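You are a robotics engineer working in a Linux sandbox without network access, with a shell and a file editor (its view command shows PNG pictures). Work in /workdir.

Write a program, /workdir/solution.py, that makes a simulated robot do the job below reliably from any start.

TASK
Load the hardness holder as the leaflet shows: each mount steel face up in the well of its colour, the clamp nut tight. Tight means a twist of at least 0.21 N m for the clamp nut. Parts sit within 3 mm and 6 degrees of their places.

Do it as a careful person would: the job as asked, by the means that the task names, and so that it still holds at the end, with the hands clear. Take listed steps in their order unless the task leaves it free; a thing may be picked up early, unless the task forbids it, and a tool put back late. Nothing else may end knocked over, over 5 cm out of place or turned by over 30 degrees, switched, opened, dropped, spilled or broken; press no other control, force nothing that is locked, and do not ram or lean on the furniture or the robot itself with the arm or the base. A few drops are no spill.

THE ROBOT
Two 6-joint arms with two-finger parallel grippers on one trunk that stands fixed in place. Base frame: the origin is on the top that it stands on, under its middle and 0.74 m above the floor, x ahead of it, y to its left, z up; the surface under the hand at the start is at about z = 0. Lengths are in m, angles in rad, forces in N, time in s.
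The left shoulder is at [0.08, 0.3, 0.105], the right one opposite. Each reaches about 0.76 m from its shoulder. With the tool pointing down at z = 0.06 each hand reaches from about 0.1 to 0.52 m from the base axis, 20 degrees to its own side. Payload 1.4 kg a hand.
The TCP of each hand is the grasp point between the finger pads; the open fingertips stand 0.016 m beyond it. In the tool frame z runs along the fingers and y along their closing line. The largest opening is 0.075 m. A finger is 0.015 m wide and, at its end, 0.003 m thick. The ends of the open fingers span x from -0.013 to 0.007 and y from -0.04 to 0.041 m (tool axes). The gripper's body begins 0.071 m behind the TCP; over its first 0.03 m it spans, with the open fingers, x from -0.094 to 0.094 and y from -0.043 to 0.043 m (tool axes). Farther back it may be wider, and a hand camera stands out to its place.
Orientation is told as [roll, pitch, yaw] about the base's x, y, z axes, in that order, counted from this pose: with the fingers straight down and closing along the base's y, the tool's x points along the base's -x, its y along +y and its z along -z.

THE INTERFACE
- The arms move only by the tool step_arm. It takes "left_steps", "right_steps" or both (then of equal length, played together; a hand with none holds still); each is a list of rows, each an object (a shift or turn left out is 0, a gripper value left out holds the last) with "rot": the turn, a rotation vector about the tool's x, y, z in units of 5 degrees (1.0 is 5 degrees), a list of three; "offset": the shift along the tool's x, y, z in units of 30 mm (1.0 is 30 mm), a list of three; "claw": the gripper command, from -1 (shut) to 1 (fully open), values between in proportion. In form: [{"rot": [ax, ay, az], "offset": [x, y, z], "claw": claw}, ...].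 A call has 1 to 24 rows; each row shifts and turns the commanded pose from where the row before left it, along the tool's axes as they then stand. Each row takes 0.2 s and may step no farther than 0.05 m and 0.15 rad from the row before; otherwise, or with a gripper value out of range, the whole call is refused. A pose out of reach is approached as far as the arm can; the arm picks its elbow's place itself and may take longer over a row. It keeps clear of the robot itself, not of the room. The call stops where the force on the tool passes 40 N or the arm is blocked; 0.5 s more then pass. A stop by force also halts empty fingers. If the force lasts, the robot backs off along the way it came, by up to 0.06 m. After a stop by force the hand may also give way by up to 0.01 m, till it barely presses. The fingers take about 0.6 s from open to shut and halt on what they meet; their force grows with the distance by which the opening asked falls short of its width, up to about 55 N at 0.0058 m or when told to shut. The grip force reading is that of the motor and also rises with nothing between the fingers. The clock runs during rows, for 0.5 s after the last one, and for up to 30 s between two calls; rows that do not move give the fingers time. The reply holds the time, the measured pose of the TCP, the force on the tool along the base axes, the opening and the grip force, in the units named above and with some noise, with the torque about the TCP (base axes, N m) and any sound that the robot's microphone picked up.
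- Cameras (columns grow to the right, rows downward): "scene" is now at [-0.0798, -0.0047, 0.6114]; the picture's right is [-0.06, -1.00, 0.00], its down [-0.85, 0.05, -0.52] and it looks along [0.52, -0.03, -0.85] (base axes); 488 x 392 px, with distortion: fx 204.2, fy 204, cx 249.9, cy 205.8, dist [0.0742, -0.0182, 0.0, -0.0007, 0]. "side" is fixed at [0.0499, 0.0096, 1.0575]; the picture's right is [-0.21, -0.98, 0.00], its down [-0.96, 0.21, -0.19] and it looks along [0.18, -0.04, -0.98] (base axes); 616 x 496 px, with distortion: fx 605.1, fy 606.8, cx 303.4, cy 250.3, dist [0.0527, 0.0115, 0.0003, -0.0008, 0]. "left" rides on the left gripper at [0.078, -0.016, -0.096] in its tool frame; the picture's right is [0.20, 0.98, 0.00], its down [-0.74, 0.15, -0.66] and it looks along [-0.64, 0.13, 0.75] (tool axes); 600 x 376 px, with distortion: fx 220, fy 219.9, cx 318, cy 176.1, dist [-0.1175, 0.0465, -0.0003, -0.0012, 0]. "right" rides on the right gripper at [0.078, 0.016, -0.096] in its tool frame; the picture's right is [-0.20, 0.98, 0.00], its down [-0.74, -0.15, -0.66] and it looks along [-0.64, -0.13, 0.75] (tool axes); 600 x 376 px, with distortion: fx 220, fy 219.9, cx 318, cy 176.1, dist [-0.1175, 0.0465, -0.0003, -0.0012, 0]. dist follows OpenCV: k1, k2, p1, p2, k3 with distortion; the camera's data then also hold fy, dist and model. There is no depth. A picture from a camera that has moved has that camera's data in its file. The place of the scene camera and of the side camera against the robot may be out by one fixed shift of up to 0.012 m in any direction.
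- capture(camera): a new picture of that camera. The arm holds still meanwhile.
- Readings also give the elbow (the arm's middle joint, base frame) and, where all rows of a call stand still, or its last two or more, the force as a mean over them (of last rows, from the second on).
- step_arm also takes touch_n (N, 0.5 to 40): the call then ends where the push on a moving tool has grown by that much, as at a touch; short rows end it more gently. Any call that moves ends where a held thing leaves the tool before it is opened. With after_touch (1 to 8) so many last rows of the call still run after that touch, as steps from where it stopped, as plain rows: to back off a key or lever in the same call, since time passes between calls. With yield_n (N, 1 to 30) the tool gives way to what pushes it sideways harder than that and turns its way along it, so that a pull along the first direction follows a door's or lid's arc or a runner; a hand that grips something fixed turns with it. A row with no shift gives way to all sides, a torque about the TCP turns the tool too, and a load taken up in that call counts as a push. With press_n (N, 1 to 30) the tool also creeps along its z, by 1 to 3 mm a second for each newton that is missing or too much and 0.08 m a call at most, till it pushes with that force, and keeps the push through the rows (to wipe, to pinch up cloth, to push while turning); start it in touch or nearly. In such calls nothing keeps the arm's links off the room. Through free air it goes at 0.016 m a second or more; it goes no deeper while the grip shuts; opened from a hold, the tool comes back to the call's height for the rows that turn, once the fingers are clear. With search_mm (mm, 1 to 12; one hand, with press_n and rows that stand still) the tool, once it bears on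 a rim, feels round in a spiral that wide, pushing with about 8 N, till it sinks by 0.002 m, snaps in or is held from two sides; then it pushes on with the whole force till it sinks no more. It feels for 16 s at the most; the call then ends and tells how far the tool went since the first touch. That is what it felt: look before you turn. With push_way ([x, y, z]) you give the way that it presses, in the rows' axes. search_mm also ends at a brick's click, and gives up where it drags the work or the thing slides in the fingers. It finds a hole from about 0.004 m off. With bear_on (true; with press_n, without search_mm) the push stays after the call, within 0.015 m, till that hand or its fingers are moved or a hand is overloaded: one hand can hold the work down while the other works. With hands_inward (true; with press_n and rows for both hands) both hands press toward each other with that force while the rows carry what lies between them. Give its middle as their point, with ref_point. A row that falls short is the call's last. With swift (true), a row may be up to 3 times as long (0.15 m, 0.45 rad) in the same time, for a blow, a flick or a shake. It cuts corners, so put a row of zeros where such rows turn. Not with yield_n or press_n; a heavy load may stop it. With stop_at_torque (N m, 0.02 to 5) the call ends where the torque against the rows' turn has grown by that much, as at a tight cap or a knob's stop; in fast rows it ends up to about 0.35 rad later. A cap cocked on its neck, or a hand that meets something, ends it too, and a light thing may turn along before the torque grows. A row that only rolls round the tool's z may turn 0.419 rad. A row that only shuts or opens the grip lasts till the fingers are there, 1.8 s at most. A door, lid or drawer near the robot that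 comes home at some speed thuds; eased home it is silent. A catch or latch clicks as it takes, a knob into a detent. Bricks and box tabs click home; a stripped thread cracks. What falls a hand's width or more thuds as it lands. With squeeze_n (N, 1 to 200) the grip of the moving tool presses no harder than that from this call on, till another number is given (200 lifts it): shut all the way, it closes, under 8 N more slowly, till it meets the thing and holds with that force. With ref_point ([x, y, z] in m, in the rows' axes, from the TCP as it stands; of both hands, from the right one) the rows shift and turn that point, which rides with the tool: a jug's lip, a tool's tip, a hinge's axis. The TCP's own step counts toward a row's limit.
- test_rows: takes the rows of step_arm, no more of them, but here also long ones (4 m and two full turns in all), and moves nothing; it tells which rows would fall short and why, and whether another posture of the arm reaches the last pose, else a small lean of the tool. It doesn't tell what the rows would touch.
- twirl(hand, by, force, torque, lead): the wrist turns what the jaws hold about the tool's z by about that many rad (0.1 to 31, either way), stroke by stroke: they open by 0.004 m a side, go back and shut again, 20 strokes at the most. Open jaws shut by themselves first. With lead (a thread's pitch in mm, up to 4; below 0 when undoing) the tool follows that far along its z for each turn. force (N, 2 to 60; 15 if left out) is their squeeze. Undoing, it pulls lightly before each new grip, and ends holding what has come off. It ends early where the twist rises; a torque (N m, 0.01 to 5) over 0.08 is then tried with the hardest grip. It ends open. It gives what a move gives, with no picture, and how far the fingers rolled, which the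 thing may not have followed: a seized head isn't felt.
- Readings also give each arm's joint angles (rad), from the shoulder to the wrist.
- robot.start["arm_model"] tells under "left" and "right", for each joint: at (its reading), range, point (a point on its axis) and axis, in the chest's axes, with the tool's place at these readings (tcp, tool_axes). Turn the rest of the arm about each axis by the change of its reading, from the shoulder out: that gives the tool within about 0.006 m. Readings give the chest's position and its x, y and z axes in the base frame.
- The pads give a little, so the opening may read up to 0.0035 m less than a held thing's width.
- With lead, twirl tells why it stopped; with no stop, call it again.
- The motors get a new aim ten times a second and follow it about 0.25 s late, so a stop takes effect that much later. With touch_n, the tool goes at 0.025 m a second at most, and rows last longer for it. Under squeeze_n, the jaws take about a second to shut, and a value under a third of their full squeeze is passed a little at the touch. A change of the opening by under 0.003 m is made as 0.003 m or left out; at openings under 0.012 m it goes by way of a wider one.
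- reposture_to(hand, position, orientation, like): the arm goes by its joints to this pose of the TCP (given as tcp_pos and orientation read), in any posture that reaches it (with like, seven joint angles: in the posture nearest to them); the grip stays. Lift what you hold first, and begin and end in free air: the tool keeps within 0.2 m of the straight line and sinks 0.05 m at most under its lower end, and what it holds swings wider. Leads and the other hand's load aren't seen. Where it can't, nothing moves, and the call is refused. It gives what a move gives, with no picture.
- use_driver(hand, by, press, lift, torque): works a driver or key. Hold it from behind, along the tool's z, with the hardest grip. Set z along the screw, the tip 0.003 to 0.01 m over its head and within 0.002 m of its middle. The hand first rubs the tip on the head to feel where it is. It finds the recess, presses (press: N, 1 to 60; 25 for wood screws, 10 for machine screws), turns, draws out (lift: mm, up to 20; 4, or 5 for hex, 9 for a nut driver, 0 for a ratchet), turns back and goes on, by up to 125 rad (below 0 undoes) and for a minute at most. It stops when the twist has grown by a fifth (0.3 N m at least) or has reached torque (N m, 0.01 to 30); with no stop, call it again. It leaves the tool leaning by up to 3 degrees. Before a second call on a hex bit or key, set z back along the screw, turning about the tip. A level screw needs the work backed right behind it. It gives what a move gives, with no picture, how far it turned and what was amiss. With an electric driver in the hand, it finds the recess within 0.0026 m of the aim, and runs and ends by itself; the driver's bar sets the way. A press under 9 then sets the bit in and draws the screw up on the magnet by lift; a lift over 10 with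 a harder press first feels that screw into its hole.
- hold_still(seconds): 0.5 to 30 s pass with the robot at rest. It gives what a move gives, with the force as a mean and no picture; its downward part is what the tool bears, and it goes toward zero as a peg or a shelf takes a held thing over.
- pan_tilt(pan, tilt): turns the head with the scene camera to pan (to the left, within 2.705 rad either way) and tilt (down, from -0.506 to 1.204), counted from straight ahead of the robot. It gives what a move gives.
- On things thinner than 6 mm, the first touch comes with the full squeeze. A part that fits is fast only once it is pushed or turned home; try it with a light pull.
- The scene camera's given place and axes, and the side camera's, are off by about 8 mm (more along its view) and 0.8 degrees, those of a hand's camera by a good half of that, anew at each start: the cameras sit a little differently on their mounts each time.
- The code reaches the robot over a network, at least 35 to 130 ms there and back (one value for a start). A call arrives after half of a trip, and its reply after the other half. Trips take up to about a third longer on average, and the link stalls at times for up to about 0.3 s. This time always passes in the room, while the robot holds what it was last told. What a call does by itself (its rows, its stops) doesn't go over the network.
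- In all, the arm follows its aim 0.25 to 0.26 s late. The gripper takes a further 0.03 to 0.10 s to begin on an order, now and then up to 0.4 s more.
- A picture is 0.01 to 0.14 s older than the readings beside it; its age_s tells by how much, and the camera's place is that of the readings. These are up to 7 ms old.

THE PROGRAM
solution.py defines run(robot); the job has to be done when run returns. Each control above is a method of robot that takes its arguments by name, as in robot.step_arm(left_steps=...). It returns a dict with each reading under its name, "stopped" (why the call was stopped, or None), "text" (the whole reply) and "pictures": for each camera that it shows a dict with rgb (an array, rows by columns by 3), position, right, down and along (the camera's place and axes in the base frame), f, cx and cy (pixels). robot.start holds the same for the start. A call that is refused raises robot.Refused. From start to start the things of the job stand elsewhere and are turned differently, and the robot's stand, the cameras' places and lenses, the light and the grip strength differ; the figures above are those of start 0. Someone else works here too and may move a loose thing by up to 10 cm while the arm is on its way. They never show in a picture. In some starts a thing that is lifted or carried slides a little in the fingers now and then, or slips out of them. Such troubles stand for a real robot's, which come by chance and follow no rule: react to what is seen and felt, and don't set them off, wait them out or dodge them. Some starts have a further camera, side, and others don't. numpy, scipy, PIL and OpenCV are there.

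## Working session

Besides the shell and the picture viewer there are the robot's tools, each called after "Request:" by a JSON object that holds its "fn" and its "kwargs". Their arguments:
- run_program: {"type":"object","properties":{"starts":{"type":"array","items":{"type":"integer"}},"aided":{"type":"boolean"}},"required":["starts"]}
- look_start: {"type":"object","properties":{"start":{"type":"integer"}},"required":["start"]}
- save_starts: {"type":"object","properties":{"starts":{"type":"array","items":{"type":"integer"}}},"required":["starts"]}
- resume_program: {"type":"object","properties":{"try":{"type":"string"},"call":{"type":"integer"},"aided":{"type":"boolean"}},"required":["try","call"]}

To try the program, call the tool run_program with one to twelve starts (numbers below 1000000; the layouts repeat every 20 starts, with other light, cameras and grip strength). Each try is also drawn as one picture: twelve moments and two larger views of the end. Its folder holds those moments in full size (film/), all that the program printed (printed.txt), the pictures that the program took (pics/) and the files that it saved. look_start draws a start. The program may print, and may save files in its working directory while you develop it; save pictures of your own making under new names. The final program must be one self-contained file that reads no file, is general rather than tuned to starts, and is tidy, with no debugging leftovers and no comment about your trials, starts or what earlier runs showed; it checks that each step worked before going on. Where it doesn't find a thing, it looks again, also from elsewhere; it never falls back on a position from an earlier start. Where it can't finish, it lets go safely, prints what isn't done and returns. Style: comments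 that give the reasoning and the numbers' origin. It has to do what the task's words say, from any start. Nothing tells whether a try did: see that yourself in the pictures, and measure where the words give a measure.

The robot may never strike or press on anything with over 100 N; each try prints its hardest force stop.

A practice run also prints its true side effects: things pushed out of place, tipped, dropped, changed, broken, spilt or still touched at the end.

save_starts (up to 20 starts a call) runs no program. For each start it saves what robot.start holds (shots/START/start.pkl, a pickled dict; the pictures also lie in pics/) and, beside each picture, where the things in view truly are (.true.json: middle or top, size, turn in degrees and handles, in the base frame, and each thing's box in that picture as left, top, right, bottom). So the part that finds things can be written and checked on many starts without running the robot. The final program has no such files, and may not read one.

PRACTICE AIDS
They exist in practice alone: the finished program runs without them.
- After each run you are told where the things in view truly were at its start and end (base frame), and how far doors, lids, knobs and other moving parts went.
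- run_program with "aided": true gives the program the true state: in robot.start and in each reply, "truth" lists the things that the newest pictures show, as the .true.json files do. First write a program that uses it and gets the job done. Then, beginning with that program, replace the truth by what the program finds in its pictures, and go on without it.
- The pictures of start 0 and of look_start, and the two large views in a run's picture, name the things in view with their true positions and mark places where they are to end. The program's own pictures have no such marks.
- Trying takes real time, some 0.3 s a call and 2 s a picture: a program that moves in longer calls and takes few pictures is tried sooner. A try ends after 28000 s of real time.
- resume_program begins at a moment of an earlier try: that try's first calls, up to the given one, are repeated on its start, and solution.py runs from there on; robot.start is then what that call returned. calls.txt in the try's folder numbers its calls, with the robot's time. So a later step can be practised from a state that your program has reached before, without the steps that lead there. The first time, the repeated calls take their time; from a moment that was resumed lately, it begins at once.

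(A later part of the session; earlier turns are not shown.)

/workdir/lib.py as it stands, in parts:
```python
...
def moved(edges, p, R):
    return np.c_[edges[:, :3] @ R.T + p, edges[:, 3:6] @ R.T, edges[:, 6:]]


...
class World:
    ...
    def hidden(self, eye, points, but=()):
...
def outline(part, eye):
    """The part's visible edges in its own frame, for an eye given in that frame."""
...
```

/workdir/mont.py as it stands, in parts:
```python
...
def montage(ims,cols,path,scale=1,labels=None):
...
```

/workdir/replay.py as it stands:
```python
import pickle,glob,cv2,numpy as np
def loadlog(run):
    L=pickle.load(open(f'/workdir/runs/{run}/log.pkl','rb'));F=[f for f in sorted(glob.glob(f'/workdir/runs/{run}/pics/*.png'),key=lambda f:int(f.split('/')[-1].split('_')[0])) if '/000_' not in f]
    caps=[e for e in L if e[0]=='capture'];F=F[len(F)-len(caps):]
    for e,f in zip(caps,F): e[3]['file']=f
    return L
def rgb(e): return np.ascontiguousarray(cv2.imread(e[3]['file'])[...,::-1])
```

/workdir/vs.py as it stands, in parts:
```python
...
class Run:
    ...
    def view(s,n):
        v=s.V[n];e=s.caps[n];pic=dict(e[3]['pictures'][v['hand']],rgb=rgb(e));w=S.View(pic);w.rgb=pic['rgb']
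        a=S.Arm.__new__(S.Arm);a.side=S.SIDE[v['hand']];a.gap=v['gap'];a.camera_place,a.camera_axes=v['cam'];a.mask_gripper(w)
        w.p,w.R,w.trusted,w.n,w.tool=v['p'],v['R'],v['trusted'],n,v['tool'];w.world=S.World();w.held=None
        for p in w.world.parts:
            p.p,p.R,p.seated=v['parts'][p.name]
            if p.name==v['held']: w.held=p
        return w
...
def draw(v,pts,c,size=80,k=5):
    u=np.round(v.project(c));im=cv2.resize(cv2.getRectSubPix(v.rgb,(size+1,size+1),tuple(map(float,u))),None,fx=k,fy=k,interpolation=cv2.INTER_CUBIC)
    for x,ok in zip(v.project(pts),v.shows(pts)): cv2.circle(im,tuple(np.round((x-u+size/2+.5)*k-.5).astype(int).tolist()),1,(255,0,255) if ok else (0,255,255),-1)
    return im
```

```bash
cd /workdir && grep -n "plan window" runs/018_start42/out.txt | cut -c1-150; grep -n "SEATED" runs/018_start42/out.txt | cut -c1-120; awk '/plan window/{f=1} f' runs/018_start42/out.txt | sed -n '5,40p' | cut -c1-190
```

```text
253:429 plan window (74.5 -205.0 19.7 T0 y-0) q3.4  true(75 -205 20 T0 y0) right cost 0.0 yaw 298 pitch 0 FINAL [ 0.  0. 52.] T0
842:1127 plan window (84.5 -255.2 20.1 T0 y105) q3.1 inferred true(85 -255 20 T0 y-75) right cost 0.0 yaw 237 pitch 0 FINAL [ 0.  0. 52.] T0
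30:58 SEATED blue (-0.6 53.9 31.8 T0 y-0) q1.0 seen true(0 54 32 T0 y0)
53:93 SEATED yellow (-47.0 26.9 32.0 T0 y-0) q1.0 seen true(-47 27 32 T0 y0)
76:133 SEATED white (-46.7 -26.8 31.9 T0 y0) q1.0 seen true(-47 -26 32 T0 y1)
95:164 SEATED red (46.6 -27.6 31.9 T0 y-1) q1.0 seen true(47 -27 32 T0 y-1)
141:247 SEATED black (-0.5 -54.2 32.0 T0 y-3) q1.0 seen true(0 -54 32 T0 y-2)
180:324 SEATED green (46.5 26.8 31.9 T0 y-0) q1.0 seen true(46 27 32 T0 y-1)
182:326 SEATED green (46.7 26.8 32.0 T0 y-0) q1.0 seen true(46 27 32 T0 y-1)
184:326 SEATED blue (-0.2 53.9 32.0 T0 y0) q1.0 seen true(0 54 32 T0 y0)
186:326 SEATED yellow (-47.0 26.8 32.0 T0 y0) q1.0 seen true(-47 27 32 T0 y0)
188:326 SEATED white (-46.5 -26.9 31.9 T0 y1) q1.0 seen true(-47 -26 32 T0 y1)
190:326 SEATED black (0.1 -54.1 32.0 T0 y-3) q1.0 seen true(0 -54 32 T0 y-2)
192:326 SEATED red (46.6 -27.7 31.9 T0 y-1) q1.0 seen true(47 -27 32 T0 y-1)
211:357 SEATED first (65.8 0.4 38.9 T0 y-0) q1.0  true(66 0 39 T0 y121)
252:429 SEATED second (-66.1 -0.2 39.1 T0 y-135) q1.0  true(-66 0 39 T0 y35)
860:1157 SEATED window (0.2 0.5 51.9 T0 y-0) q1.0 inferred true(0 2 52 T0 y-180)
438   shut 35.3
439   feel window (74.6 -205.3 20.4 T1 y-0) q1.0  true(75 -205 20 T0 y0) fix 0.91/63 sup 0.90 grip [-0.5 -0.  15.2] [1.2 0.1] gap 35.3 F [1.5 1.9 4.1]
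441   feel window (75.3 -206.9 48.1 T1 y0) q1.0  true(76 -208 47 T1 y0) fix 0.97/52 sup 0.87 grip [-0.5 -0.  15.1] [1.1 0. ] gap 35.3 F [ 0.2 -1.  -3.8]
441 put window (75.3 -206.9 48.1 T1 y0) q1.0  true(76 -208 47 T1 y0) right cost 0.0 yaw 0 pitch 0 FINAL [ 0.  0. 52.] T0
443   feel window (2.5 -7.4 99.9 T2 y0) q1.0  true(2 -7 101 T2 y-9) fix 0.79/100 sup 0.51 grip [ 1.3  0.1 15.3] [1.7 0.2] gap 34.6 F [ 0.   0.5 -1.1]
446   feel window (0.2 -3.3 93.7 T1 y0) q1.0  true(0 -3 93 T0 y-9) fix 0.86/101 sup 0.50 grip [ 1.4  0.1 15.4] [1.8 0.3] gap 34.6 F [-0.2  0.2 -0.9]
448   feel window (0.2 0.8 92.1 T0 y0) q1.0  true(0 1 92 T0 y-9) fix 0.86/102 sup 0.49 grip [ 1.4  0.1 15.4] [1.8 0.3] gap 34.6 F [-0.1 -0.5 -0.8]
448   lined up 0.8 yaw 0.1
452   feel window (2.4 -0.8 96.4 T0 y-1) q1.0  true(2 -1 96 T1 y-10) fix 0.84/102 sup 0.51 grip [ 1.4  0.1 15.4] [1.9 0.3] gap 34.6 F [-0.5  0.9 -1.3]
454   feel window (0.6 -0.3 90.2 T0 y-0) q1.0  true(0 0 90 T1 y-10) fix 0.83/100 sup 0.50 grip [ 1.4  0.1 15.4] [1.9 0.3] gap 34.6 F [ 0.3 -0.1 -1.6]
454   lined up 0.6 yaw -0.4
456   feel window (0.0 -0.9 80.9 T0 y-0) q1.0  true(0 -1 81 T1 y-10) fix 0.82/98 sup 0.52 grip [ 1.4  0.2 15.4] [1.8 0.3] gap 34.6 F [-0.2  0.2 -0.5]
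458   feel window (-0.2 -0.8 66.6 T0 y-1) q1.0  true(0 -1 67 T1 y-10) fix 0.91/93 sup 0.50 grip [ 1.4  0.3 15.3] [1.8 0.4] gap 34.6 F [ 0.  -0.6 -0.4]
458   cover yaw 0.61
461   feel window (0.9 -1.8 65.8 T0 y0) q1.0  true(-1 0 66 T0 y-18) fix 0.91/98 sup 0.34 grip [ 1.4  0.3 15.3] [1.8 0.4] gap 32.9 F [ 2.6 -1.2  8.7]
461   STUCK on pins
461   cover yaw -0.08
464   feel window (0.9 -2.0 65.8 T0 y1) q1.0  true(-1 0 66 T0 y-17) fix 0.91/101 sup 0.34 grip [ 1.4  0.3 15.3] [1.8 0.4] gap 32.9 F [ 2.3 -1.7 10.2]
464   STUCK on pins
464   cover yaw -0.62
467   feel window (0.9 -1.9 65.9 T1 y-0) q1.0  true(-1 0 66 T1 y-18) fix 0.90/100 sup 0.30 grip [ 1.4  0.3 15.3] [1.8 0.4] gap 32.9 F [ 2.1 -1.   9.3]
467   STUCK on pins
467   cover yaw 0.19
470   feel window (1.0 -2.3 65.7 T1 y2) q1.0  true(-1 0 66 T2 y-16) fix 0.89/104 sup 0.34 grip [ 1.4  0.3 15.3] [1.8 0.4] gap 32.9 F [ 1.9 -0.3  8. ]
470   STUCK on pins
470   cover yaw -1.90
473   feel window (1.3 -2.4 65.9 T2 y-2) q1.0  true(-1 0 66 T3 y-19) fix 0.89/98 sup 0.31 grip [ 1.4  0.3 15.3] [1.8 0.4] gap 32.9 F [ 2.1 -0.3  5.1]
473   STUCK on pins
473 INTERRUPTED the cover does not go over the pins
473 put window (1.3 -2.4 65.9 T2 y-2) q1.0  true(-1 0 66 T3 y-19) right cost 0.0 yaw 0 pitch 0 FINAL [ 0.  0. 52.] T0
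475   feel window (2.2 -6.4 103.6 T1 y-1) q1.0  true(1 -4 104 T1 y-19) fix 0.84/87 sup 0.34 grip [ 1.4  0.3 15.3] [1.8 0.4] gap 32.9 F [-0.4 -0.9 -0.8]
478   feel window (0.4 2.3 96.9 T1 y-0) q1.0  true(0 2 97 T2 y-18) fix 0.83/100 sup 0.48 grip [ 4.1 -0.  15.2] [0.4 1. ] gap 32.9 F [-0.9  0.  -1.2]
480   feel window (-0.2 -1.0 89.5 T0 y0) q1.0  true(0 -1 89 T1 y-18) fix 0.86/98 sup 0.47 grip [ 4.1  0.  15.2] [0.3 1. ] gap 32.9 F [ 2.2  0.6 -1.2]
480   lined up 1.1 yaw 0.4
484   feel window (1.5 -1.3 95.7 T0 y-1) q1.0  true(1 -1 95 T0 y-19) fix 0.88/97 sup 0.49 grip [ 4.1  0.  15.2] [0.4 1.1] gap 32.9 F [ 0.3 -0.5 -1.7]
486   feel window (0.5 0.0 89.8 T0 y-0) q1.0  true(0 0 90 T1 y-18) fix 0.86/99 sup 0.47 grip [ 4.1  0.  15.2] [0.4 1.1] gap 32.9 F [ 0.4 -1.1  0. ]
```

```bash
cd /workdir && awk 'NR>860' runs/018_start42/out.txt | grep -v "search" | cut -c1-185 | head -48
```

```text
1157 plan washer (-48.8 265.3 20.0 T0 y0) q4.8  true(-50 266 20 T0 y0) right cost 1.8 yaw 315 pitch 8 FINAL [ 0.  0. 64.] T0
1160   pick washer (-49.5 264.8 20.0 T0 y0) q1.0  true(-50 266 20 T0 y0) fix 0.76/123 err [  2.3   2.1 -40.3]
1162   pick washer (-51.2 264.4 20.0 T0 y0) q1.0  true(-50 266 20 T0 y0) fix 0.65/45 err [  2.8   1.5 -19.8]
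1164   pick washer (-50.8 263.5 20.0 T0 y0) q1.0  true(-50 266 20 T0 y0) fix 0.59/45 err [1.1 1.8 1. ]
1166   shut 27.0
1167   feel washer (-49.9 264.7 19.9 T0 y0) q1.0  true(-49 266 20 T0 y0) fix 0.61/45 sup 0.63 grip [-0.9 -0.1 11.6] [ 7.8 -0. ] gap 27.0 F [2.1 4.1 0.5]
1169   feel washer (-44.3 270.2 64.0 T2 y-0) q1.0  true(-45 271 65 T2 y0) fix 0.73/134 sup 0.82 grip [-0.4  0.1 11.7] [ 7.8 -0. ] gap 27.0 F [-1.5 -0.6 -2.9]
1169 put washer (-44.3 270.2 64.0 T2 y-0) q1.0  true(-45 271 65 T2 y0) right cost inf yaw 0 pitch 0 FINAL [ 0.  0. 64.] T0
1169 GAVE UP there is nowhere to put the washer
1169 put washer (-44.3 270.2 64.0 T2 y-0) q1.0  true(-45 271 65 T2 y0) right cost inf yaw 0 pitch 0 relay [ -55. -140.   12.] T0
1169 put washer (-44.3 270.2 64.0 T2 y-0) q1.0  true(-45 271 65 T2 y0) right cost inf yaw 0 pitch 0 relay [ -55. -140.   12.] T0
1169 put washer (-44.3 270.2 64.0 T2 y-0) q1.0  true(-45 271 65 T2 y0) right cost inf yaw 0 pitch 0 relay [ -55. -140.   12.] T0
1171   feel washer (-44.5 269.2 22.2 T2 y-0) q1.0  true(-45 270 24 T1 y0) fix 0.68/86 sup 0.63 grip [-0.3  0.1 11.5] [ 7.8 -0. ] gap 27.0 F [2.1 2.2 8.5]
1177 inspect washer (-47.1 270.8 20.0 T0 y0) q3.5  true(-47 271 20 T33 y-1)
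1177 plan washer (-47.1 270.8 20.0 T0 y0) q3.5 inferred true(-47 271 20 T33 y-1) right cost 2.5 yaw 315 pitch 8 FINAL [ 0.  0. 64.] T0
1179   pick washer (-45.6 271.1 19.0 T0 y0) q1.0 inferred true(-47 271 20 T33 y-1) fix 0.95/24 err [ 12.5   1.7 -45.1]
1181   pick washer (-46.9 270.7 19.0 T0 y0) q1.0 inferred true(-47 271 20 T33 y-1) fix 0.81/56 err [  3.2   4.  -19.4]
1183   pick washer (-47.2 271.3 19.0 T0 y0) q1.0 inferred true(-47 271 20 T33 y-1) fix 0.73/56 err [  2.2   2.2 -16.1]
1185   pick washer (-47.2 271.6 20.0 T0 y0) q3.7 inferred true(-47 271 20 T33 y-1) fix 0.86/52 err [0.1 1.7 0.6]
1187   shut 21.4
1189 INTERRUPTED the fingers did not close on the part
1191 inspect washer (-47.2 271.6 20.0 T0 y0) q0.0 inferred true(-41 273 24 T90 y46)
1193 inspect washer ?
1258 GAVE UP the washer was not found
1276 inspect washer (-41.6 274.2 24.3 T88 y-141) q2.1  true(-41 273 24 T90 y46)
1276 plan washer (-41.6 274.2 24.3 T88 y-141) q2.1 inferred true(-41 273 24 T90 y46) right cost inf yaw 39 pitch -40 FINAL [ 0.  0. 64.] T0
1276 GAVE UP there is no way to take the washer
Stopped: there is no way to take the washer.
Not done: the washer is not in its place; the clamp nut is not in its place; the clamp nut is not tight.
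```

```bash
cd /workdir && for s in 40 42 44 45 51 52; do awk '/plan window/{print; f=1} f&&/shut/{print; f=0}' runs/018_start$s/out.txt | sed -E 's/.*(y-?[0-9]+)\) q.*(yaw [0-9]+ pitch -?[0-9]+).*/\1 \2/' | tr '\n' ' '; echo; done; grep -h -B2 "slipped" runs/018_start5[12]/out.txt | cut -c1-200
```

```text
316 plan window (74.5 -205.8 20.0 T0 y-0) q3.6  true(75 -205 20 T0 y0) right cost 0.0 yaw -56 pitch 0 FINAL [ 0.  0. 52.] T0 326   shut 34.7 
y-0 yaw 298 pitch 0 438   shut 35.3 y105 yaw 237 pitch 0 1135   shut 32.9 
y-0 yaw 330 pitch 0 358   shut 35.1 
308 plan window (74.4 -205.4 19.8 T0 y-0) q3.5  true(75 -205 20 T0 y0) right cost 0.0 yaw -57 pitch 0 FINAL [ 0.  0. 52.] T0 y-1 yaw 299 pitch 0 324   shut 35.0 
y88 yaw 476 pitch -8 582   shut 35.2 
y0 yaw 320 pitch 0 453   shut 33.9 
460   feel second (-75.4 -176.8 34.4 T85 y179) q1.0 inferred true(-75 -176 40 T88 y-2) fix 0.84/63 sup 0.88 grip [ 1.9  0.1 23.9] [-41.1   0.1] gap 10.7 F [ 0.2  0.2 -2.7]
460 put second (-75.4 -176.8 34.4 T85 y179) q1.0 inferred true(-75 -176 40 T88 y-2) left cost 3.2 yaw 0 pitch 0 FINAL [-66.   0.  39.] T0
462 INTERRUPTED a part has slipped out of the fingers
--
201   shut 28.5
202   feel red (-70.6 -180.8 19.6 T0 y77) q1.0 seen true(-70 -180 20 T0 y77) fix 0.94/63 sup 0.95 grip [-0.1 -0.3 15.5] [0.3 0.2] gap 28.5 F [-0.3  1.6  7.2]
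203 INTERRUPTED a part has slipped out of the fingers
```

```bash
cd /workdir && awk '/plan first|plan second/{f=1} f' runs/018_start49/out.txt | grep -v "search\|feel.*XX" | grep -n "plan\|put\|STUCK\|lined\|INTERR\|GAVE\|check\|SEATED\|shut\|inspect\|set down" | cut -c1-150 | head -70
```

```text
1:280 plan first (-110.3 -0.6 17.0 T0 y0) q4.2  true(-109 0 17 T0 y-50) right cost 0.2 yaw 180 pitch 0 FINAL [66.  0. 39.] T0
5:288   shut 10.5
8:291 put first (-108.9 0.6 49.3 T0 y-0) q1.0  true(-109 1 49 T0 y-50) right cost 0.1 yaw 0 pitch 0 FINAL [66.  0. 39.] T0
12:298   lined up 0.7 yaw -0.0
14:300   STUCK
17:306   lined up 1.4 yaw -0.1
20:312   lined up 1.3 yaw -0.2
22:314   STUCK
25:320   lined up 4.4 yaw 0.2
28:326   lined up 1.7 yaw -0.2
30:328   STUCK
31:328 INTERRUPTED the part must have shifted in the fingers
32:328 put first (67.2 -0.5 44.0 T0 y-30) q1.0  true(70 -2 42 T19 y-79) right cost 3.1 yaw 0 pitch 0 relay [  15.  -170.    27.2] T2
34:337   set down first (13.5 -170.8 27.0 T0 y165) q0.0  true(-6 -170 16 T90 y176)
35:339 inspect first (5.6 -170.8 27.0 T0 y165) q2.3  true(-6 -170 16 T90 y176)
36:339 plan first (5.6 -170.8 27.0 T0 y165) q2.3 inferred true(-6 -170 16 T90 y176) right cost 0.2 yaw 345 pitch 0 FINAL [66.  0. 39.] T0
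38:341 INTERRUPTED the part is not where it was
39:343 inspect first ?
40:347 inspect first (-7.7 -170.8 15.8 T92 y177) q2.7  true(-6 -170 16 T90 y176)
41:347 plan first (-7.7 -170.8 15.8 T92 y177) q2.7 inferred true(-6 -170 16 T90 y176) left cost 7.8 yaw 177 pitch 40 FINAL [66.  0. 39.] T0
47:362   shut 11.0
50:365 put first (-5.0 -170.9 34.6 T91 y175) q1.0 inferred true(-6 -170 40 T90 y176) left cost 4.3 yaw 0 pitch 0 FINAL [66.  0. 39.] T0
54:374   lined up 0.8 yaw 0.2
56:376   STUCK
59:382   lined up 0.6 yaw -0.2
61:384   STUCK
64:390   lined up 1.8 yaw -0.1
67:396   lined up 1.8 yaw -0.1
69:398   STUCK
70:398 INTERRUPTED the part must have shifted in the fingers
71:398 put first (67.2 -3.4 45.7 T2 y-75) q1.0 inferred true(66 1 45 T3 y-135) left cost 15.9 yaw 0 pitch 0 relay [ 50.  190.   17.9] T83
73:407   set down first (48.6 190.5 15.9 T90 y-138) q2.7 inferred true(49 189 16 T90 y-138)
74:407 plan first (48.6 190.5 15.9 T90 y-138) q2.7 inferred true(49 189 16 T90 y-138) left cost 9.6 yaw -138 pitch 32 FINAL [66.  0. 39.] T0
76:409 INTERRUPTED the part is not where it was
77:412 inspect first (48.8 189.2 15.8 T91 y-138) q3.8 inferred true(49 189 16 T90 y-138)
78:412 plan first (48.8 189.2 15.8 T91 y-138) q3.8 inferred true(49 189 16 T90 y-138) right cost 12.5 yaw 43 pitch -32 FINAL [66.  0. 39.] T0
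86:430   shut 10.7
89:433 put first (50.8 186.6 36.2 T90 y-137) q1.0 inferred true(48 184 38 T89 y-149) right cost 15.2 yaw 0 pitch 0 relay [120. -50.  18.] T83
91:441   set down first (120.5 -56.6 15.5 T87 y-121) q4.7 inferred true(120 -57 16 T90 y59)
92:441 plan first (120.5 -56.6 15.5 T87 y-121) q4.7 inferred true(120 -57 16 T90 y59) right cost 7.3 yaw 60 pitch -40 FINAL [66.  0. 39.] T0
98:453   shut 10.5
101:456 put first (126.2 -51.7 42.9 T87 y-120) q1.0 inferred true(122 -58 45 T90 y60) right cost 3.4 yaw 0 pitch 0 FINAL [66.  0. 39.] T0
105:464   lined up 0.9 yaw 0.1
108:470   lined up 0.7 yaw 0.0
111:477   check 0.55 14 [ 0.4  0.  -0. ]
112:479   check 0.19 26 [ 0.1 -0.1  0. ]
113:481   check 0.19 22 [ 0.1  0.1 -0. ]
114:523 inspect first (-21.6 -461.2 6.1 T91 y-140) q0.0  true(60 7 40 T45 y22)
115:526 inspect first ?
116:566 inspect first (-50.3 -452.4 6.2 T87 y-147) q0.0  true(60 7 40 T45 y22)
117:569 inspect first ?
118:643 inspect first (24.7 -435.1 17.0 T0 y0) q0.0  true(60 7 40 T45 y22)
119:645 inspect first (24.7 -435.1 17.0 T0 y0) q0.0  true(60 7 40 T45 y22)
120:647 inspect first (24.7 -435.1 17.0 T0 y0) q0.0  true(60 7 40 T45 y22)
121:649 inspect first (24.7 -435.1 17.0 T0 y0) q0.0  true(60 7 40 T45 y22)
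122:651 inspect first ?
123:721 GAVE UP the first guide pin would not go to its place
124:721 plan second (141.6 38.8 27.0 T0 y0) q3.8  true(141 39 27 T0 y-100) left cost 0.5 yaw 75 pitch 8 FINAL [-66.   0.  39.] T0
128:729   shut 10.5
131:732 put second (142.2 38.7 55.2 T0 y0) q1.0  true(142 38 55 T0 y-99) left cost 0.1 yaw 0 pitch 0 FINAL [-66.   0.  39.] T0
135:740   lined up 0.7 yaw 0.1
138:747   check 0.79 18 [ 0.3  0.2 -0.1]
139:747 SEATED second (-65.7 0.2 38.9 T0 y120) q1.0  true(-66 0 39 T0 y22)
140:751 inspect first (42.3 -479.3 6.1 T90 y-61) q0.0  true(60 7 40 T45 y22)
141:753 inspect first ?
142:832 inspect first (60.3 -465.2 6.1 T91 y-80) q0.0  true(60 7 40 T45 y22)
143:835 inspect first ?
144:855 inspect first (25.3 -423.9 17.0 T0 y0) q0.0  true(60 7 40 T45 y22)
145:857 inspect first (25.3 -423.9 17.0 T0 y0) q0.0  true(60 7 40 T45 y22)
146:859 inspect first ?
```

```bash
cd /workdir && grep -v "search" runs/018_start56/out.txt | grep "black\|INTERR\|GAVE\|shut" | cut -c1-190 | head -40; grep search runs/018_start56/out.txt | head -14 | cut -c1-150
```

```text
63   shut 29.0
94   shut 28.8
133   shut 28.6
158   shut 28.8
196   shut 28.6
217 inspect black (25.0 358.2 14.6 T89 y-83) q2.8  true(27 356 15 T90 y96)
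220 inspect black (25.0 358.2 14.6 T89 y-83) q0.0  true(27 356 15 T90 y96)
223 inspect black (26.3 357.4 15.1 T93 y-82) q3.1  true(27 356 15 T90 y96)
223 plan black (26.3 357.4 15.1 T87 y-82) q3.1 inferred true(27 356 15 T90 y96) left cost 12.5 yaw 278 pitch -8 relay [ 50.  250.   26.2] T31
225   pick black (26.3 357.4 15.1 T87 y-82) q0.0 inferred true(27 356 15 T90 y96) fix 0.56/117 err [ -5.1  -0.8 -35.1]
225 INTERRUPTED the part is not where it was
227 inspect black ?
297 inspect black (-196.9 -332.9 14.9 T90 y180) q0.0  true(-47 -27 32 T0 y0)
300 inspect black ?
372 inspect black (-192.9 367.3 14.3 T90 y-83) q0.0  true(27 356 15 T90 y96)
375 inspect black ?
455 inspect black (65.1 -93.2 26.2 T34 y-98) q0.0  true(47 -27 32 T0 y-1)
457 inspect black ?
529 inspect black (-209.5 -284.1 14.8 T89 y-20) q0.0  true(-47 -27 32 T0 y0)
532 inspect black ?
610 inspect black (-200.4 -207.3 10.0 T0 y0) q0.0  true(-47 -27 32 T0 y0)
613 inspect black ?
693 inspect black (-1.8 -45.6 32.0 T0 y0) q0.0  true(-47 -27 32 T0 y0)
695 inspect black (-1.8 -45.6 32.0 T0 y0) q0.0  true(-47 -27 32 T0 y0)
697 inspect black (-1.8 -45.6 32.0 T0 y0) q0.0  true(-47 -27 32 T0 y0)
699 inspect black (-1.8 -45.6 32.0 T0 y0) q0.0  true(-47 -27 32 T0 y0)
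701 inspect black (-1.8 -45.6 32.0 T0 y0) q0.0  true(-47 -27 32 T0 y0)
701 plan black (-1.8 -45.6 32.0 T0 y0) q1.0 inferred true(-47 -27 32 T0 y0) right cost 2.5 yaw 300 pitch 0 relay [  15. -110.   20.] T0
704   pick black (-2.3 -46.7 31.9 T0 y0) q1.0 inferred true(-47 -27 32 T0 y0) fix 0.79/276 err [ -0.5   2.5 -35.2]
706   pick black (-5.4 -43.5 46.4 T34 y0) q3.3 inferred true(-47 -27 32 T0 y0) fix 0.85/250 err [-8.   2.3 -3.3]
708   pick black (0.1 -41.7 46.8 T34 y0) q1.0 inferred true(47 -27 32 T0 y-1) fix 0.82/281 err [ -0.6   0.6 -18.2]
710   pick black (-1.3 -39.9 47.2 T34 y1) q1.0 inferred true(-47 -27 32 T0 y0) fix 0.89/252 err [-2.3  0.5 -1.2]
712   pick black (-1.1 -40.3 47.5 T35 y1) q1.0 inferred true(-47 -27 32 T0 y0) fix 0.90/253 err [-1.1  0.9  2.2]
714   pick black (-2.5 -38.9 46.6 T35 y0) q1.0 inferred true(-47 -27 32 T0 y0) fix 0.88/250 err [-2.  -0.1  1.1]
716   shut 0.0
718 INTERRUPTED the fingers did not close on the part
720 inspect black (-9.6 -44.9 46.3 T32 y3) q2.1 inferred true(-47 -27 32 T0 y0)
722 inspect black (-9.6 -44.9 46.3 T32 y3) q0.0 inferred true(-47 -27 32 T0 y0)
724 inspect black (-9.6 -44.9 46.3 T32 y3) q0.0 inferred true(-47 -27 32 T0 y0)
726 inspect black (-1.8 -49.4 32.0 T0 y3) q2.1 inferred true(-47 -27 32 T0 y0)
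8 search ['yellow mount', 'black mount', 'first guide pin', 'second guide pin', 'window cover', 'washer', 'clamp nut']
10 search ['yellow mount', 'black mount', 'first guide pin', 'second guide pin', 'washer', 'clamp nut']
12 search ['yellow mount', 'black mount', 'washer', 'clamp nut']
14 search ['yellow mount', 'black mount', 'clamp nut']
16 search ['black mount']
22 search ['black mount']
25 search ['black mount']
27 search ['black mount']
30 search ['black mount']
32 search ['black mount']
35 search ['black mount']
37 search ['black mount']
39 search ['black mount']
41 search ['black mount']
```

```bash
cd /workdir && cat sh.py t18.py vs.py; awk '$1>=288 && $1<=328' runs/018_start49/out.txt | cut -c1-175
```

```text
import sys,cv2,numpy as np
from replay import loadlog,rgb
from mont import montage
def pics(run,ns,cols=3,scale=1,crop=None,path='v/a.png'):
    L={e[1]:e for e in loadlog(run) if e[0]=='capture'}
    ims=[rgb(L[n]) for n in ns if n in L];lab=[n for n in ns if n in L]
    if crop: ims=[im[crop[0]:crop[1],crop[2]:crop[3]] for im in ims]
    montage(ims,cols,path,scale,lab)
if __name__=='__main__':
    a=sys.argv
    if len(a)>3: pics(a[1],eval(a[2]),int(a[3]),2,eval(a[4]) if len(a)>4 else (20,230,170,440))
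    else: pics(a[1],eval(a[2]))
import sys
from vs import *
from lib import *
from mont import montage
r=Run(sys.argv[1]);ims=[];lab=[];k=sys.argv[3]
for n in eval(sys.argv[2]):
    v=r.view(n);P=getattr(v.world,k);p,R=P.p,P.R
    ims.append(draw(v,moved(outline(P,R.T@(v.p-p)),p,R)[:,:3],p,100,4));lab.append(n)
montage(ims,4,'v/a.png',1,lab)
"""views of a logged job run, with masks, worlds and truth"""
import pickle,numpy as np,cv2
from replay import *
import lib as S
np.set_printoptions(precision=1,suppress=True,linewidth=200)
NAMES=dict(mount='polished mount',pin='guide pin',cover='window cover',washer='clamp washer',nut='clamp nut')
class Run:
    def __init__(s,run):
        s.L=loadlog(run);s.V=pickle.load(open(f'/workdir/runs/{run}/views.pkl','rb'));s.caps={e[1]:e for e in s.L if e[0]=='capture'}
        h=[t['centre'] for e in s.L for t in (e[-1].get('truth') or []) if t['name']=='holder base'];s.H=np.array(h[0])*[1,1,0] if h else None
    def view(s,n):
        v=s.V[n];e=s.caps[n];pic=dict(e[3]['pictures'][v['hand']],rgb=rgb(e));w=S.View(pic);w.rgb=pic['rgb']
        a=S.Arm.__new__(S.Arm);a.side=S.SIDE[v['hand']];a.gap=v['gap'];a.camera_place,a.camera_axes=v['cam'];a.mask_gripper(w)
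        w.p,w.R,w.trusted,w.n,w.tool=v['p'],v['R'],v['trusted'],n,v['tool'];w.world=S.World();w.held=None
        for p in w.world.parts:
            p.p,p.R,p.seated=v['parts'][p.name]
            if p.name==v['held']: w.held=p
        return w
    def true(s,n,part,p=None):
        T=s.caps[n][3].get('truth') or [];c=[(np.array(t['centre'])-s.H,t) for t in T if t['name']==NAMES[part.kind]]
        return min(c,key=lambda c:np.linalg.norm(c[0]-(part.p if p is None else p))) if c else (None,None)
def draw(v,pts,c,size=80,k=5):
    u=np.round(v.project(c));im=cv2.resize(cv2.getRectSubPix(v.rgb,(size+1,size+1),tuple(map(float,u))),None,fx=k,fy=k,interpolation=cv2.INTER_CUBIC)
    for x,ok in zip(v.project(pts),v.shows(pts)): cv2.circle(im,tuple(np.round((x-u+size/2+.5)*k-.5).astype(int).tolist()),1,(255,0,255) if ok else (0,255,255),-1)
    return im
288   shut 10.5
289   feel first (-108.0 1.0 17.2 T0 y-0) q1.0  true(-109 1 17 T0 y-50) fix 0.85/168 sup 0.60 grip [-0.8 -0.  20.8] [-0.2 -0.2] gap 10.5 F [-1.7 -1.5  4.9]
291   feel first (-108.9 0.6 49.3 T0 y-0) q1.0  true(-109 1 49 T0 y-50) fix 0.82/186 sup 0.79 grip [-1.8 -0.  20.4] [-0.2 -0.2] gap 10.5 F [ 0.7 -0.2 -1.8]
291 put first (-108.9 0.6 49.3 T0 y-0) q1.0  true(-109 1 49 T0 y-50) right cost 0.1 yaw 0 pitch 0 FINAL [66.  0. 39.] T0
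293   feel first (72.2 -6.9 68.1 T1 y-32) q1.0  true(73 -7 68 T1 y-81) fix 0.87/261 sup 0.83 grip [-1.8  0.1 20.4] [-0.2 -0.2] gap 10.5 F [ 0.5 -0.6  1.2]
296   feel first (67.3 -1.3 53.7 T0 y-30) q1.0  true(67 -1 53 T1 y-80) fix 0.86/256 sup 0.77 grip [-1.8  0.1 20.3] [-0.2 -0.2] gap 10.5 F [-1.2  0.2  1.1]
298   feel first (66.4 -0.6 48.8 T0 y-30) q1.0  true(67 -1 48 T0 y-80) fix 0.87/251 sup 0.85 grip [-2.   0.2 20.2] [-0.2 -0.2] gap 10.5 F [ 0.5 -1.2  0.8]
298   lined up 0.7 yaw -0.0
300   feel first (66.6 -0.4 47.8 T17 y-30) q1.0  true(66 0 40 T1 y-80) fix 0.87/245 sup 0.52 grip [-0.8 -0.  12.3] [-17.2  -0.2] gap 10.5 F [ 0.9 -0.4  1.2]
300   STUCK
304   feel first (66.4 -1.4 54.5 T0 y-30) q1.0  true(64 0 47 T18 y-79) fix 0.85/254 sup 0.64 grip [-0.6  0.2 12.3] [-17.2  -0.2] gap 10.5 F [ 0.1 -0.5  0.8]
306   feel first (66.5 -1.3 54.1 T0 y-30) q1.0  true(64 1 47 T18 y-79) fix 0.84/255 sup 0.65 grip [-0.4  0.3 12.4] [-17.2  -0.2] gap 10.5 F [ 1.8 -0.1  8.1]
306   lined up 1.4 yaw -0.1
310   feel first (67.0 -1.1 54.0 T0 y-30) q1.0  true(64 1 47 T17 y-79) fix 0.85/255 sup 0.67 grip [-0.4  0.3 12.4] [-17.2  -0.2] gap 10.5 F [0.  0.3 4. ]
312   feel first (66.9 -0.9 53.9 T0 y-30) q1.0  true(64 1 47 T17 y-79) fix 0.84/255 sup 0.60 grip [-0.3  0.3 12.5] [-17.2  -0.2] gap 10.5 F [2.7 0.1 9.2]
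312   lined up 1.3 yaw -0.2
314   feel first (65.1 0.2 47.2 T12 y-31) q1.0  true(64 1 47 T18 y-79) fix 0.83/252 sup 0.72 grip [-0.8  0.5 19.5] [-27.9  -0.2] gap 10.5 F [ 2.5  0.9 14.7]
314   STUCK
318   feel first (72.6 8.4 57.4 T11 y-30) q1.0  true(75 7 55 T29 y-76) fix 0.82/233 sup 0.70 grip [-5.4  0.3 19.3] [-17.3  -0.2] gap 10.5 F [-3.1 -2.1 -0.4]
320   feel first (62.4 2.2 48.3 T1 y-30) q1.0  true(65 1 46 T20 y-78) fix 0.83/258 sup 0.63 grip [-5.4  0.3 19.3] [-17.3  -0.2] gap 10.5 F [3.2 2.1 2.4]
320   lined up 4.4 yaw 0.2
324   feel first (68.1 -2.2 53.1 T0 y-30) q1.0  true(71 -4 51 T19 y-79) fix 0.79/209 sup 0.66 grip [-5.4  0.3 19.4] [-17.3  -0.2] gap 10.5 F [-0.3 -0.1  0.8]
326   feel first (67.6 -0.5 47.1 T0 y-30) q1.0  true(70 -2 45 T19 y-79) fix 0.76/205 sup 0.72 grip [-5.5  0.1 19.1] [-17.3  -0.2] gap 10.5 F [0.1 0.1 1.3]
326   lined up 1.7 yaw -0.2
328   feel first (67.2 -0.5 44.0 T0 y-30) q1.0  true(70 -2 42 T19 y-79) fix 0.76/199 sup 0.33 grip [-5.5  0.1 19.1] [-17.3  -0.2] gap 10.5 F [2.2 0.6 8.9]
328   STUCK
328 INTERRUPTED the part must have shifted in the fingers
328 put first (67.2 -0.5 44.0 T0 y-30) q1.0  true(70 -2 42 T19 y-79) right cost 3.1 yaw 0 pitch 0 relay [  15.  -170.    27.2] T2
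```

```bash
cd /workdir && export OMP_NUM_THREADS=1 OPENBLAS_NUM_THREADS=1 && cat > t21.py <<'EOF'
# t21.py RUN '[ns]' 'part name prefix' [size]: believed pose before the picture's measurement
import sys
from vs import *
from lib import *
from mont import montage
r=Run(sys.argv[1]);ims=[];lab=[];size=int(sys.argv[4]) if len(sys.argv)>4 else 100
for n in eval(sys.argv[2]):
    v=r.view(n);P=[p for p in v.world.parts if p.name.startswith(sys.argv[3])][0];p,R=P.p,P.R
    pts=moved(outline(P,R.T@(v.p-p)),p,R)[:,:3]
    ims.append(draw(v,pts[~v.world.hidden(v.p,pts,[P])],p,size,400//size));lab.append(n)
montage(ims,4,'v/a.png',1,lab)
EOF
python3 t21.py 018_start49 '[298,300,304,362,365,374,376,477]' first
```

```text
Traceback (most recent call last):
  File "/workdir/t21.py", line 8, in <module>
    v=r.view(n);P=[p for p in v.world.parts if p.name.startswith(sys.argv[3])][0];p,R=P.p,P.R
  File "/workdir/vs.py", line 12, in view
    v=s.V[n];e=s.caps[n];pic=dict(e[3]['pictures'][v['hand']],rgb=rgb(e));w=S.View(pic);w.rgb=pic['rgb']
      ~~~^^^
KeyError: 362
```

View /workdir/v/a.png

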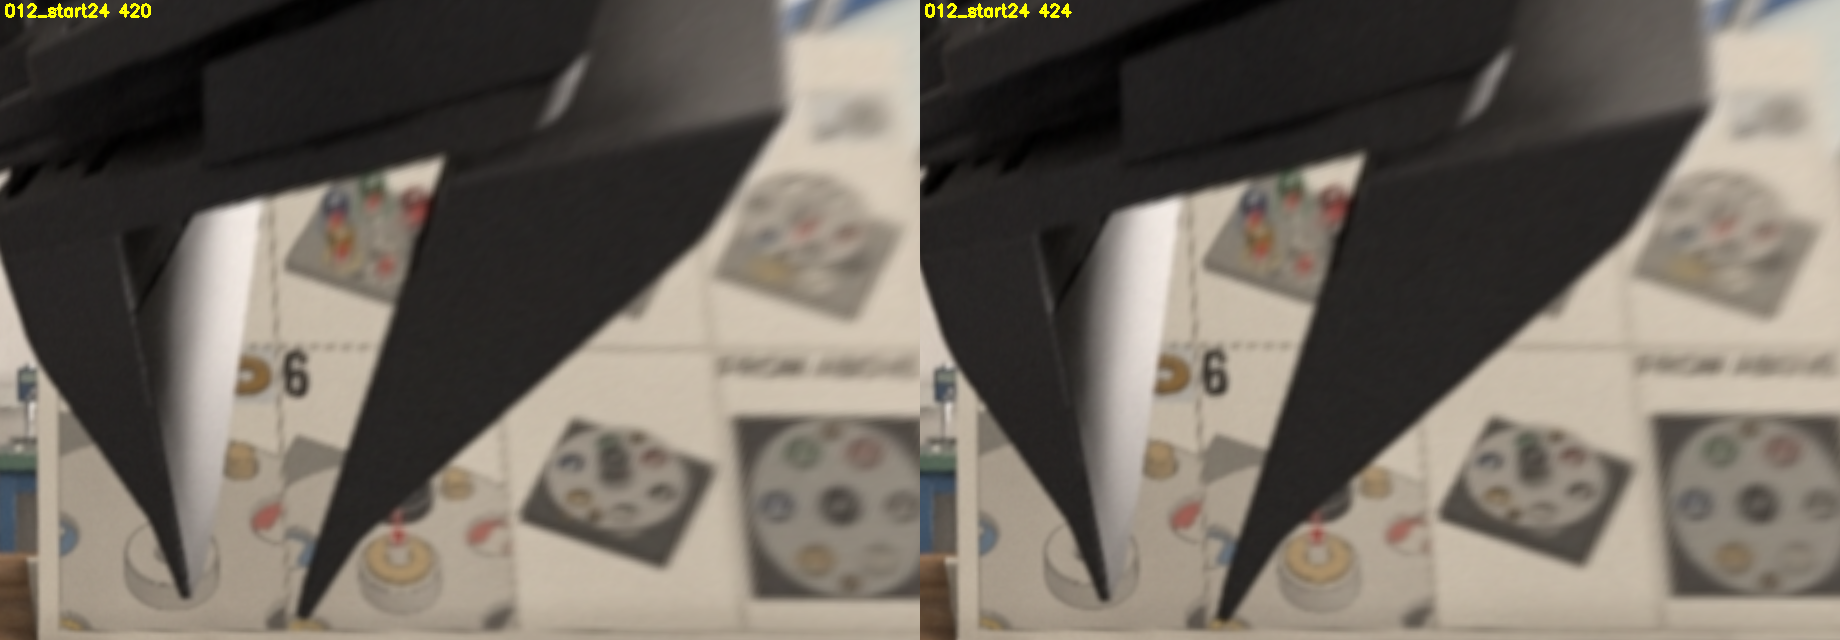

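```bash
cd /workdir && export OMP_NUM_THREADS=1 OPENBLAS_NUM_THREADS=1 && python3 t21.py 018_start49 '[298,300,304,363,365,374,376,477]' first; awk '$1>=362 && $1<=398 || $1>=453 && $1<=477' runs/018_start49/out.txt | cut -c1-175
```

```text
362   shut 11.0
363   feel first (-5.3 -171.5 10.2 T91 y175) q1.0 inferred true(-6 -170 16 T90 y176) fix 0.79/82 sup 0.85 grip [ 3.2 -0.3 23.1] [-44.7   0.2] gap 11.0 F [-0.7 -4.   0.5]
365   feel first (-5.0 -170.9 34.6 T91 y175) q1.0 inferred true(-6 -170 40 T90 y176) fix 0.86/113 sup 0.87 grip [ 3.1 -0.3 23.2] [-44.7   0.2] gap 11.0 F [-0.4 -0.4 -2.9]
365 put first (-5.0 -170.9 34.6 T91 y175) q1.0 inferred true(-6 -170 40 T90 y176) left cost 4.3 yaw 0 pitch 0 FINAL [66.  0. 39.] T0
369   feel first (59.1 -2.2 58.0 T1 y-77) q1.0 inferred true(57 3 59 T1 y-137) fix 0.56/186 sup 0.80 grip [ 3.6  0.1 23.3] [-44.7   0.2] gap 11.0 F [0.3 0.4 0.2]
372   feel first (65.0 -1.3 52.5 T0 y-76) q1.0 inferred true(63 4 53 T2 y-136) fix 0.59/165 sup 0.88 grip [ 3.4  0.2 22.9] [-44.7   0.2] gap 11.0 F [-0.4 -0.6  1.7]
374   feel first (65.8 0.7 47.2 T0 y-75) q1.0 inferred true(64 6 48 T2 y-135) fix 0.64/169 sup 0.91 grip [ 3.2  0.3 22.5] [-44.7   0.2] gap 11.0 F [0.3 0.2 1.9]
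374   lined up 0.8 yaw 0.2
376   feel first (69.3 -1.3 47.2 T1 y-75) q1.0 inferred true(67 3 47 T3 y-135) fix 0.57/163 sup 0.97 grip [ 3.   0.3 22.3] [-44.7   0.2] gap 11.0 F [-0.6 -0.2  4.7]
376   STUCK
380   feel first (64.8 -0.4 52.0 T0 y-75) q1.0 inferred true(63 4 52 T2 y-135) fix 0.61/167 sup 0.98 grip [ 3.   0.3 22.2] [-44.7   0.2] gap 11.0 F [-0.2  0.8  0.8]
382   feel first (65.5 -0.3 48.7 T0 y-75) q1.0 inferred true(63 5 49 T2 y-135) fix 0.62/168 sup 0.98 grip [ 3.   0.3 22.2] [-44.7   0.2] gap 11.0 F [0.3 0.3 1.1]
382   lined up 0.6 yaw -0.2
384   feel first (69.5 -2.3 47.4 T2 y-75) q1.0 inferred true(68 3 47 T3 y-135) fix 0.57/158 sup 0.99 grip [ 3.   0.3 22.1] [-44.7   0.2] gap 11.0 F [-0.4  1.5  4.9]
384   STUCK
388   feel first (64.0 -1.1 53.5 T0 y-76) q1.0 inferred true(62 4 53 T2 y-136) fix 0.60/166 sup 0.98 grip [ 3.   0.3 22. ] [-44.7   0.2] gap 11.0 F [-0.1 -0.8  0.8]
390   feel first (64.8 1.3 48.3 T0 y-75) q1.0 inferred true(63 6 48 T1 y-135) fix 0.62/171 sup 0.98 grip [ 3.   0.3 21.9] [-44.7   0.2] gap 11.0 F [0.1 0.5 1.4]
390   lined up 1.8 yaw -0.1
394   feel first (64.5 -2.7 53.2 T0 y-76) q1.0 inferred true(63 2 53 T2 y-136) fix 0.62/164 sup 0.97 grip [ 3.2  0.3 22. ] [-44.7   0.2] gap 11.0 F [ 0.1 -0.2  1. ]
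396   feel first (64.5 0.7 47.2 T0 y-75) q1.0 inferred true(62 5 47 T1 y-135) fix 0.63/170 sup 0.97 grip [ 3.1  0.3 21.8] [-44.7   0.2] gap 11.0 F [-0.7 -0.3  1.9]
396   lined up 1.8 yaw -0.1
398   feel first (67.2 -3.4 45.7 T2 y-75) q1.0 inferred true(66 1 45 T3 y-135) fix 0.56/154 sup 0.97 grip [ 3.2  0.3 21.8] [-44.7   0.2] gap 11.0 F [ 0.  -0.1  2.1]
398   STUCK
398 INTERRUPTED the part must have shifted in the fingers
398 put first (67.2 -3.4 45.7 T2 y-75) q1.0 inferred true(66 1 45 T3 y-135) left cost 15.9 yaw 0 pitch 0 relay [ 50.  190.   17.9] T83
453   shut 10.5
454   feel first (125.7 -51.1 13.9 T87 y-120) q1.0 inferred true(121 -58 16 T90 y59) fix 0.80/135 sup 0.92 grip [-4.7 -0.2 20.7] [42.1 -0.2] gap 10.5 F [-2.3 -1.5 -0.9]
456   feel first (126.2 -51.7 42.9 T87 y-120) q1.0 inferred true(122 -58 45 T90 y60) fix 0.84/200 sup 0.56 grip [-4.6 -0.4 20.7] [42.1 -0.2] gap 10.5 F [-0.4 -0.3 -1.8]
456 put first (126.2 -51.7 42.9 T87 y-120) q1.0 inferred true(122 -58 45 T90 y60) right cost 3.4 yaw 0 pitch 0 FINAL [66.  0. 39.] T0
459   feel first (69.9 -5.5 60.5 T1 y119) q1.0 inferred true(71 -7 69 T4 y15) fix 0.82/271 sup 0.49 grip [-4.5 -0.5 20.7] [42.1 -0.2] gap 10.5 F [-0.8 -0.3  0.5]
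462   feel first (67.0 -2.5 50.9 T1 y120) q1.0 inferred true(69 -4 59 T4 y16) fix 0.85/264 sup 0.46 grip [-4.4 -0.5 20.7] [42.1 -0.2] gap 10.5 F [-0.8 -0.7  0.6]
464   feel first (65.2 -0.5 46.6 T0 y120) q1.0 inferred true(67 -2 55 T3 y16) fix 0.84/260 sup 0.48 grip [-4.3 -0.6 20.8] [42.1 -0.2] gap 10.5 F [1.6 0.1 0.6]
464   lined up 0.9 yaw 0.1
468   feel first (66.4 -1.9 50.6 T0 y120) q1.0 inferred true(68 -3 59 T3 y16) fix 0.84/266 sup 0.55 grip [-4.3 -0.6 20.8] [42.1 -0.2] gap 10.5 F [-1.8 -0.1 -0.1]
470   feel first (66.4 0.3 48.7 T0 y120) q1.0 inferred true(68 -1 57 T3 y16) fix 0.84/264 sup 0.53 grip [-4.2 -0.5 20.8] [42.1 -0.2] gap 10.5 F [-0.8  0.1  0.7]
470   lined up 0.7 yaw 0.0
472   feel first (69.8 -4.2 40.1 T28 y120) q1.0 inferred true(69 -1 49 T3 y16) fix 0.84/254 sup 0.40 grip [-8.6 -0.6 17.4] [55.6 -0.2] gap 10.5 F [0.6 0.  0.5]
474   feel first (69.4 -4.2 37.9 T28 y120) q1.0 inferred true(68 -1 47 T3 y16) fix 0.83/250 sup 0.44 grip [-8.7 -0.7 17.4] [55.6 -0.2] gap 10.5 F [0.9 0.3 1.6]
477   check 0.55 14 [ 0.4  0.  -0. ]
```

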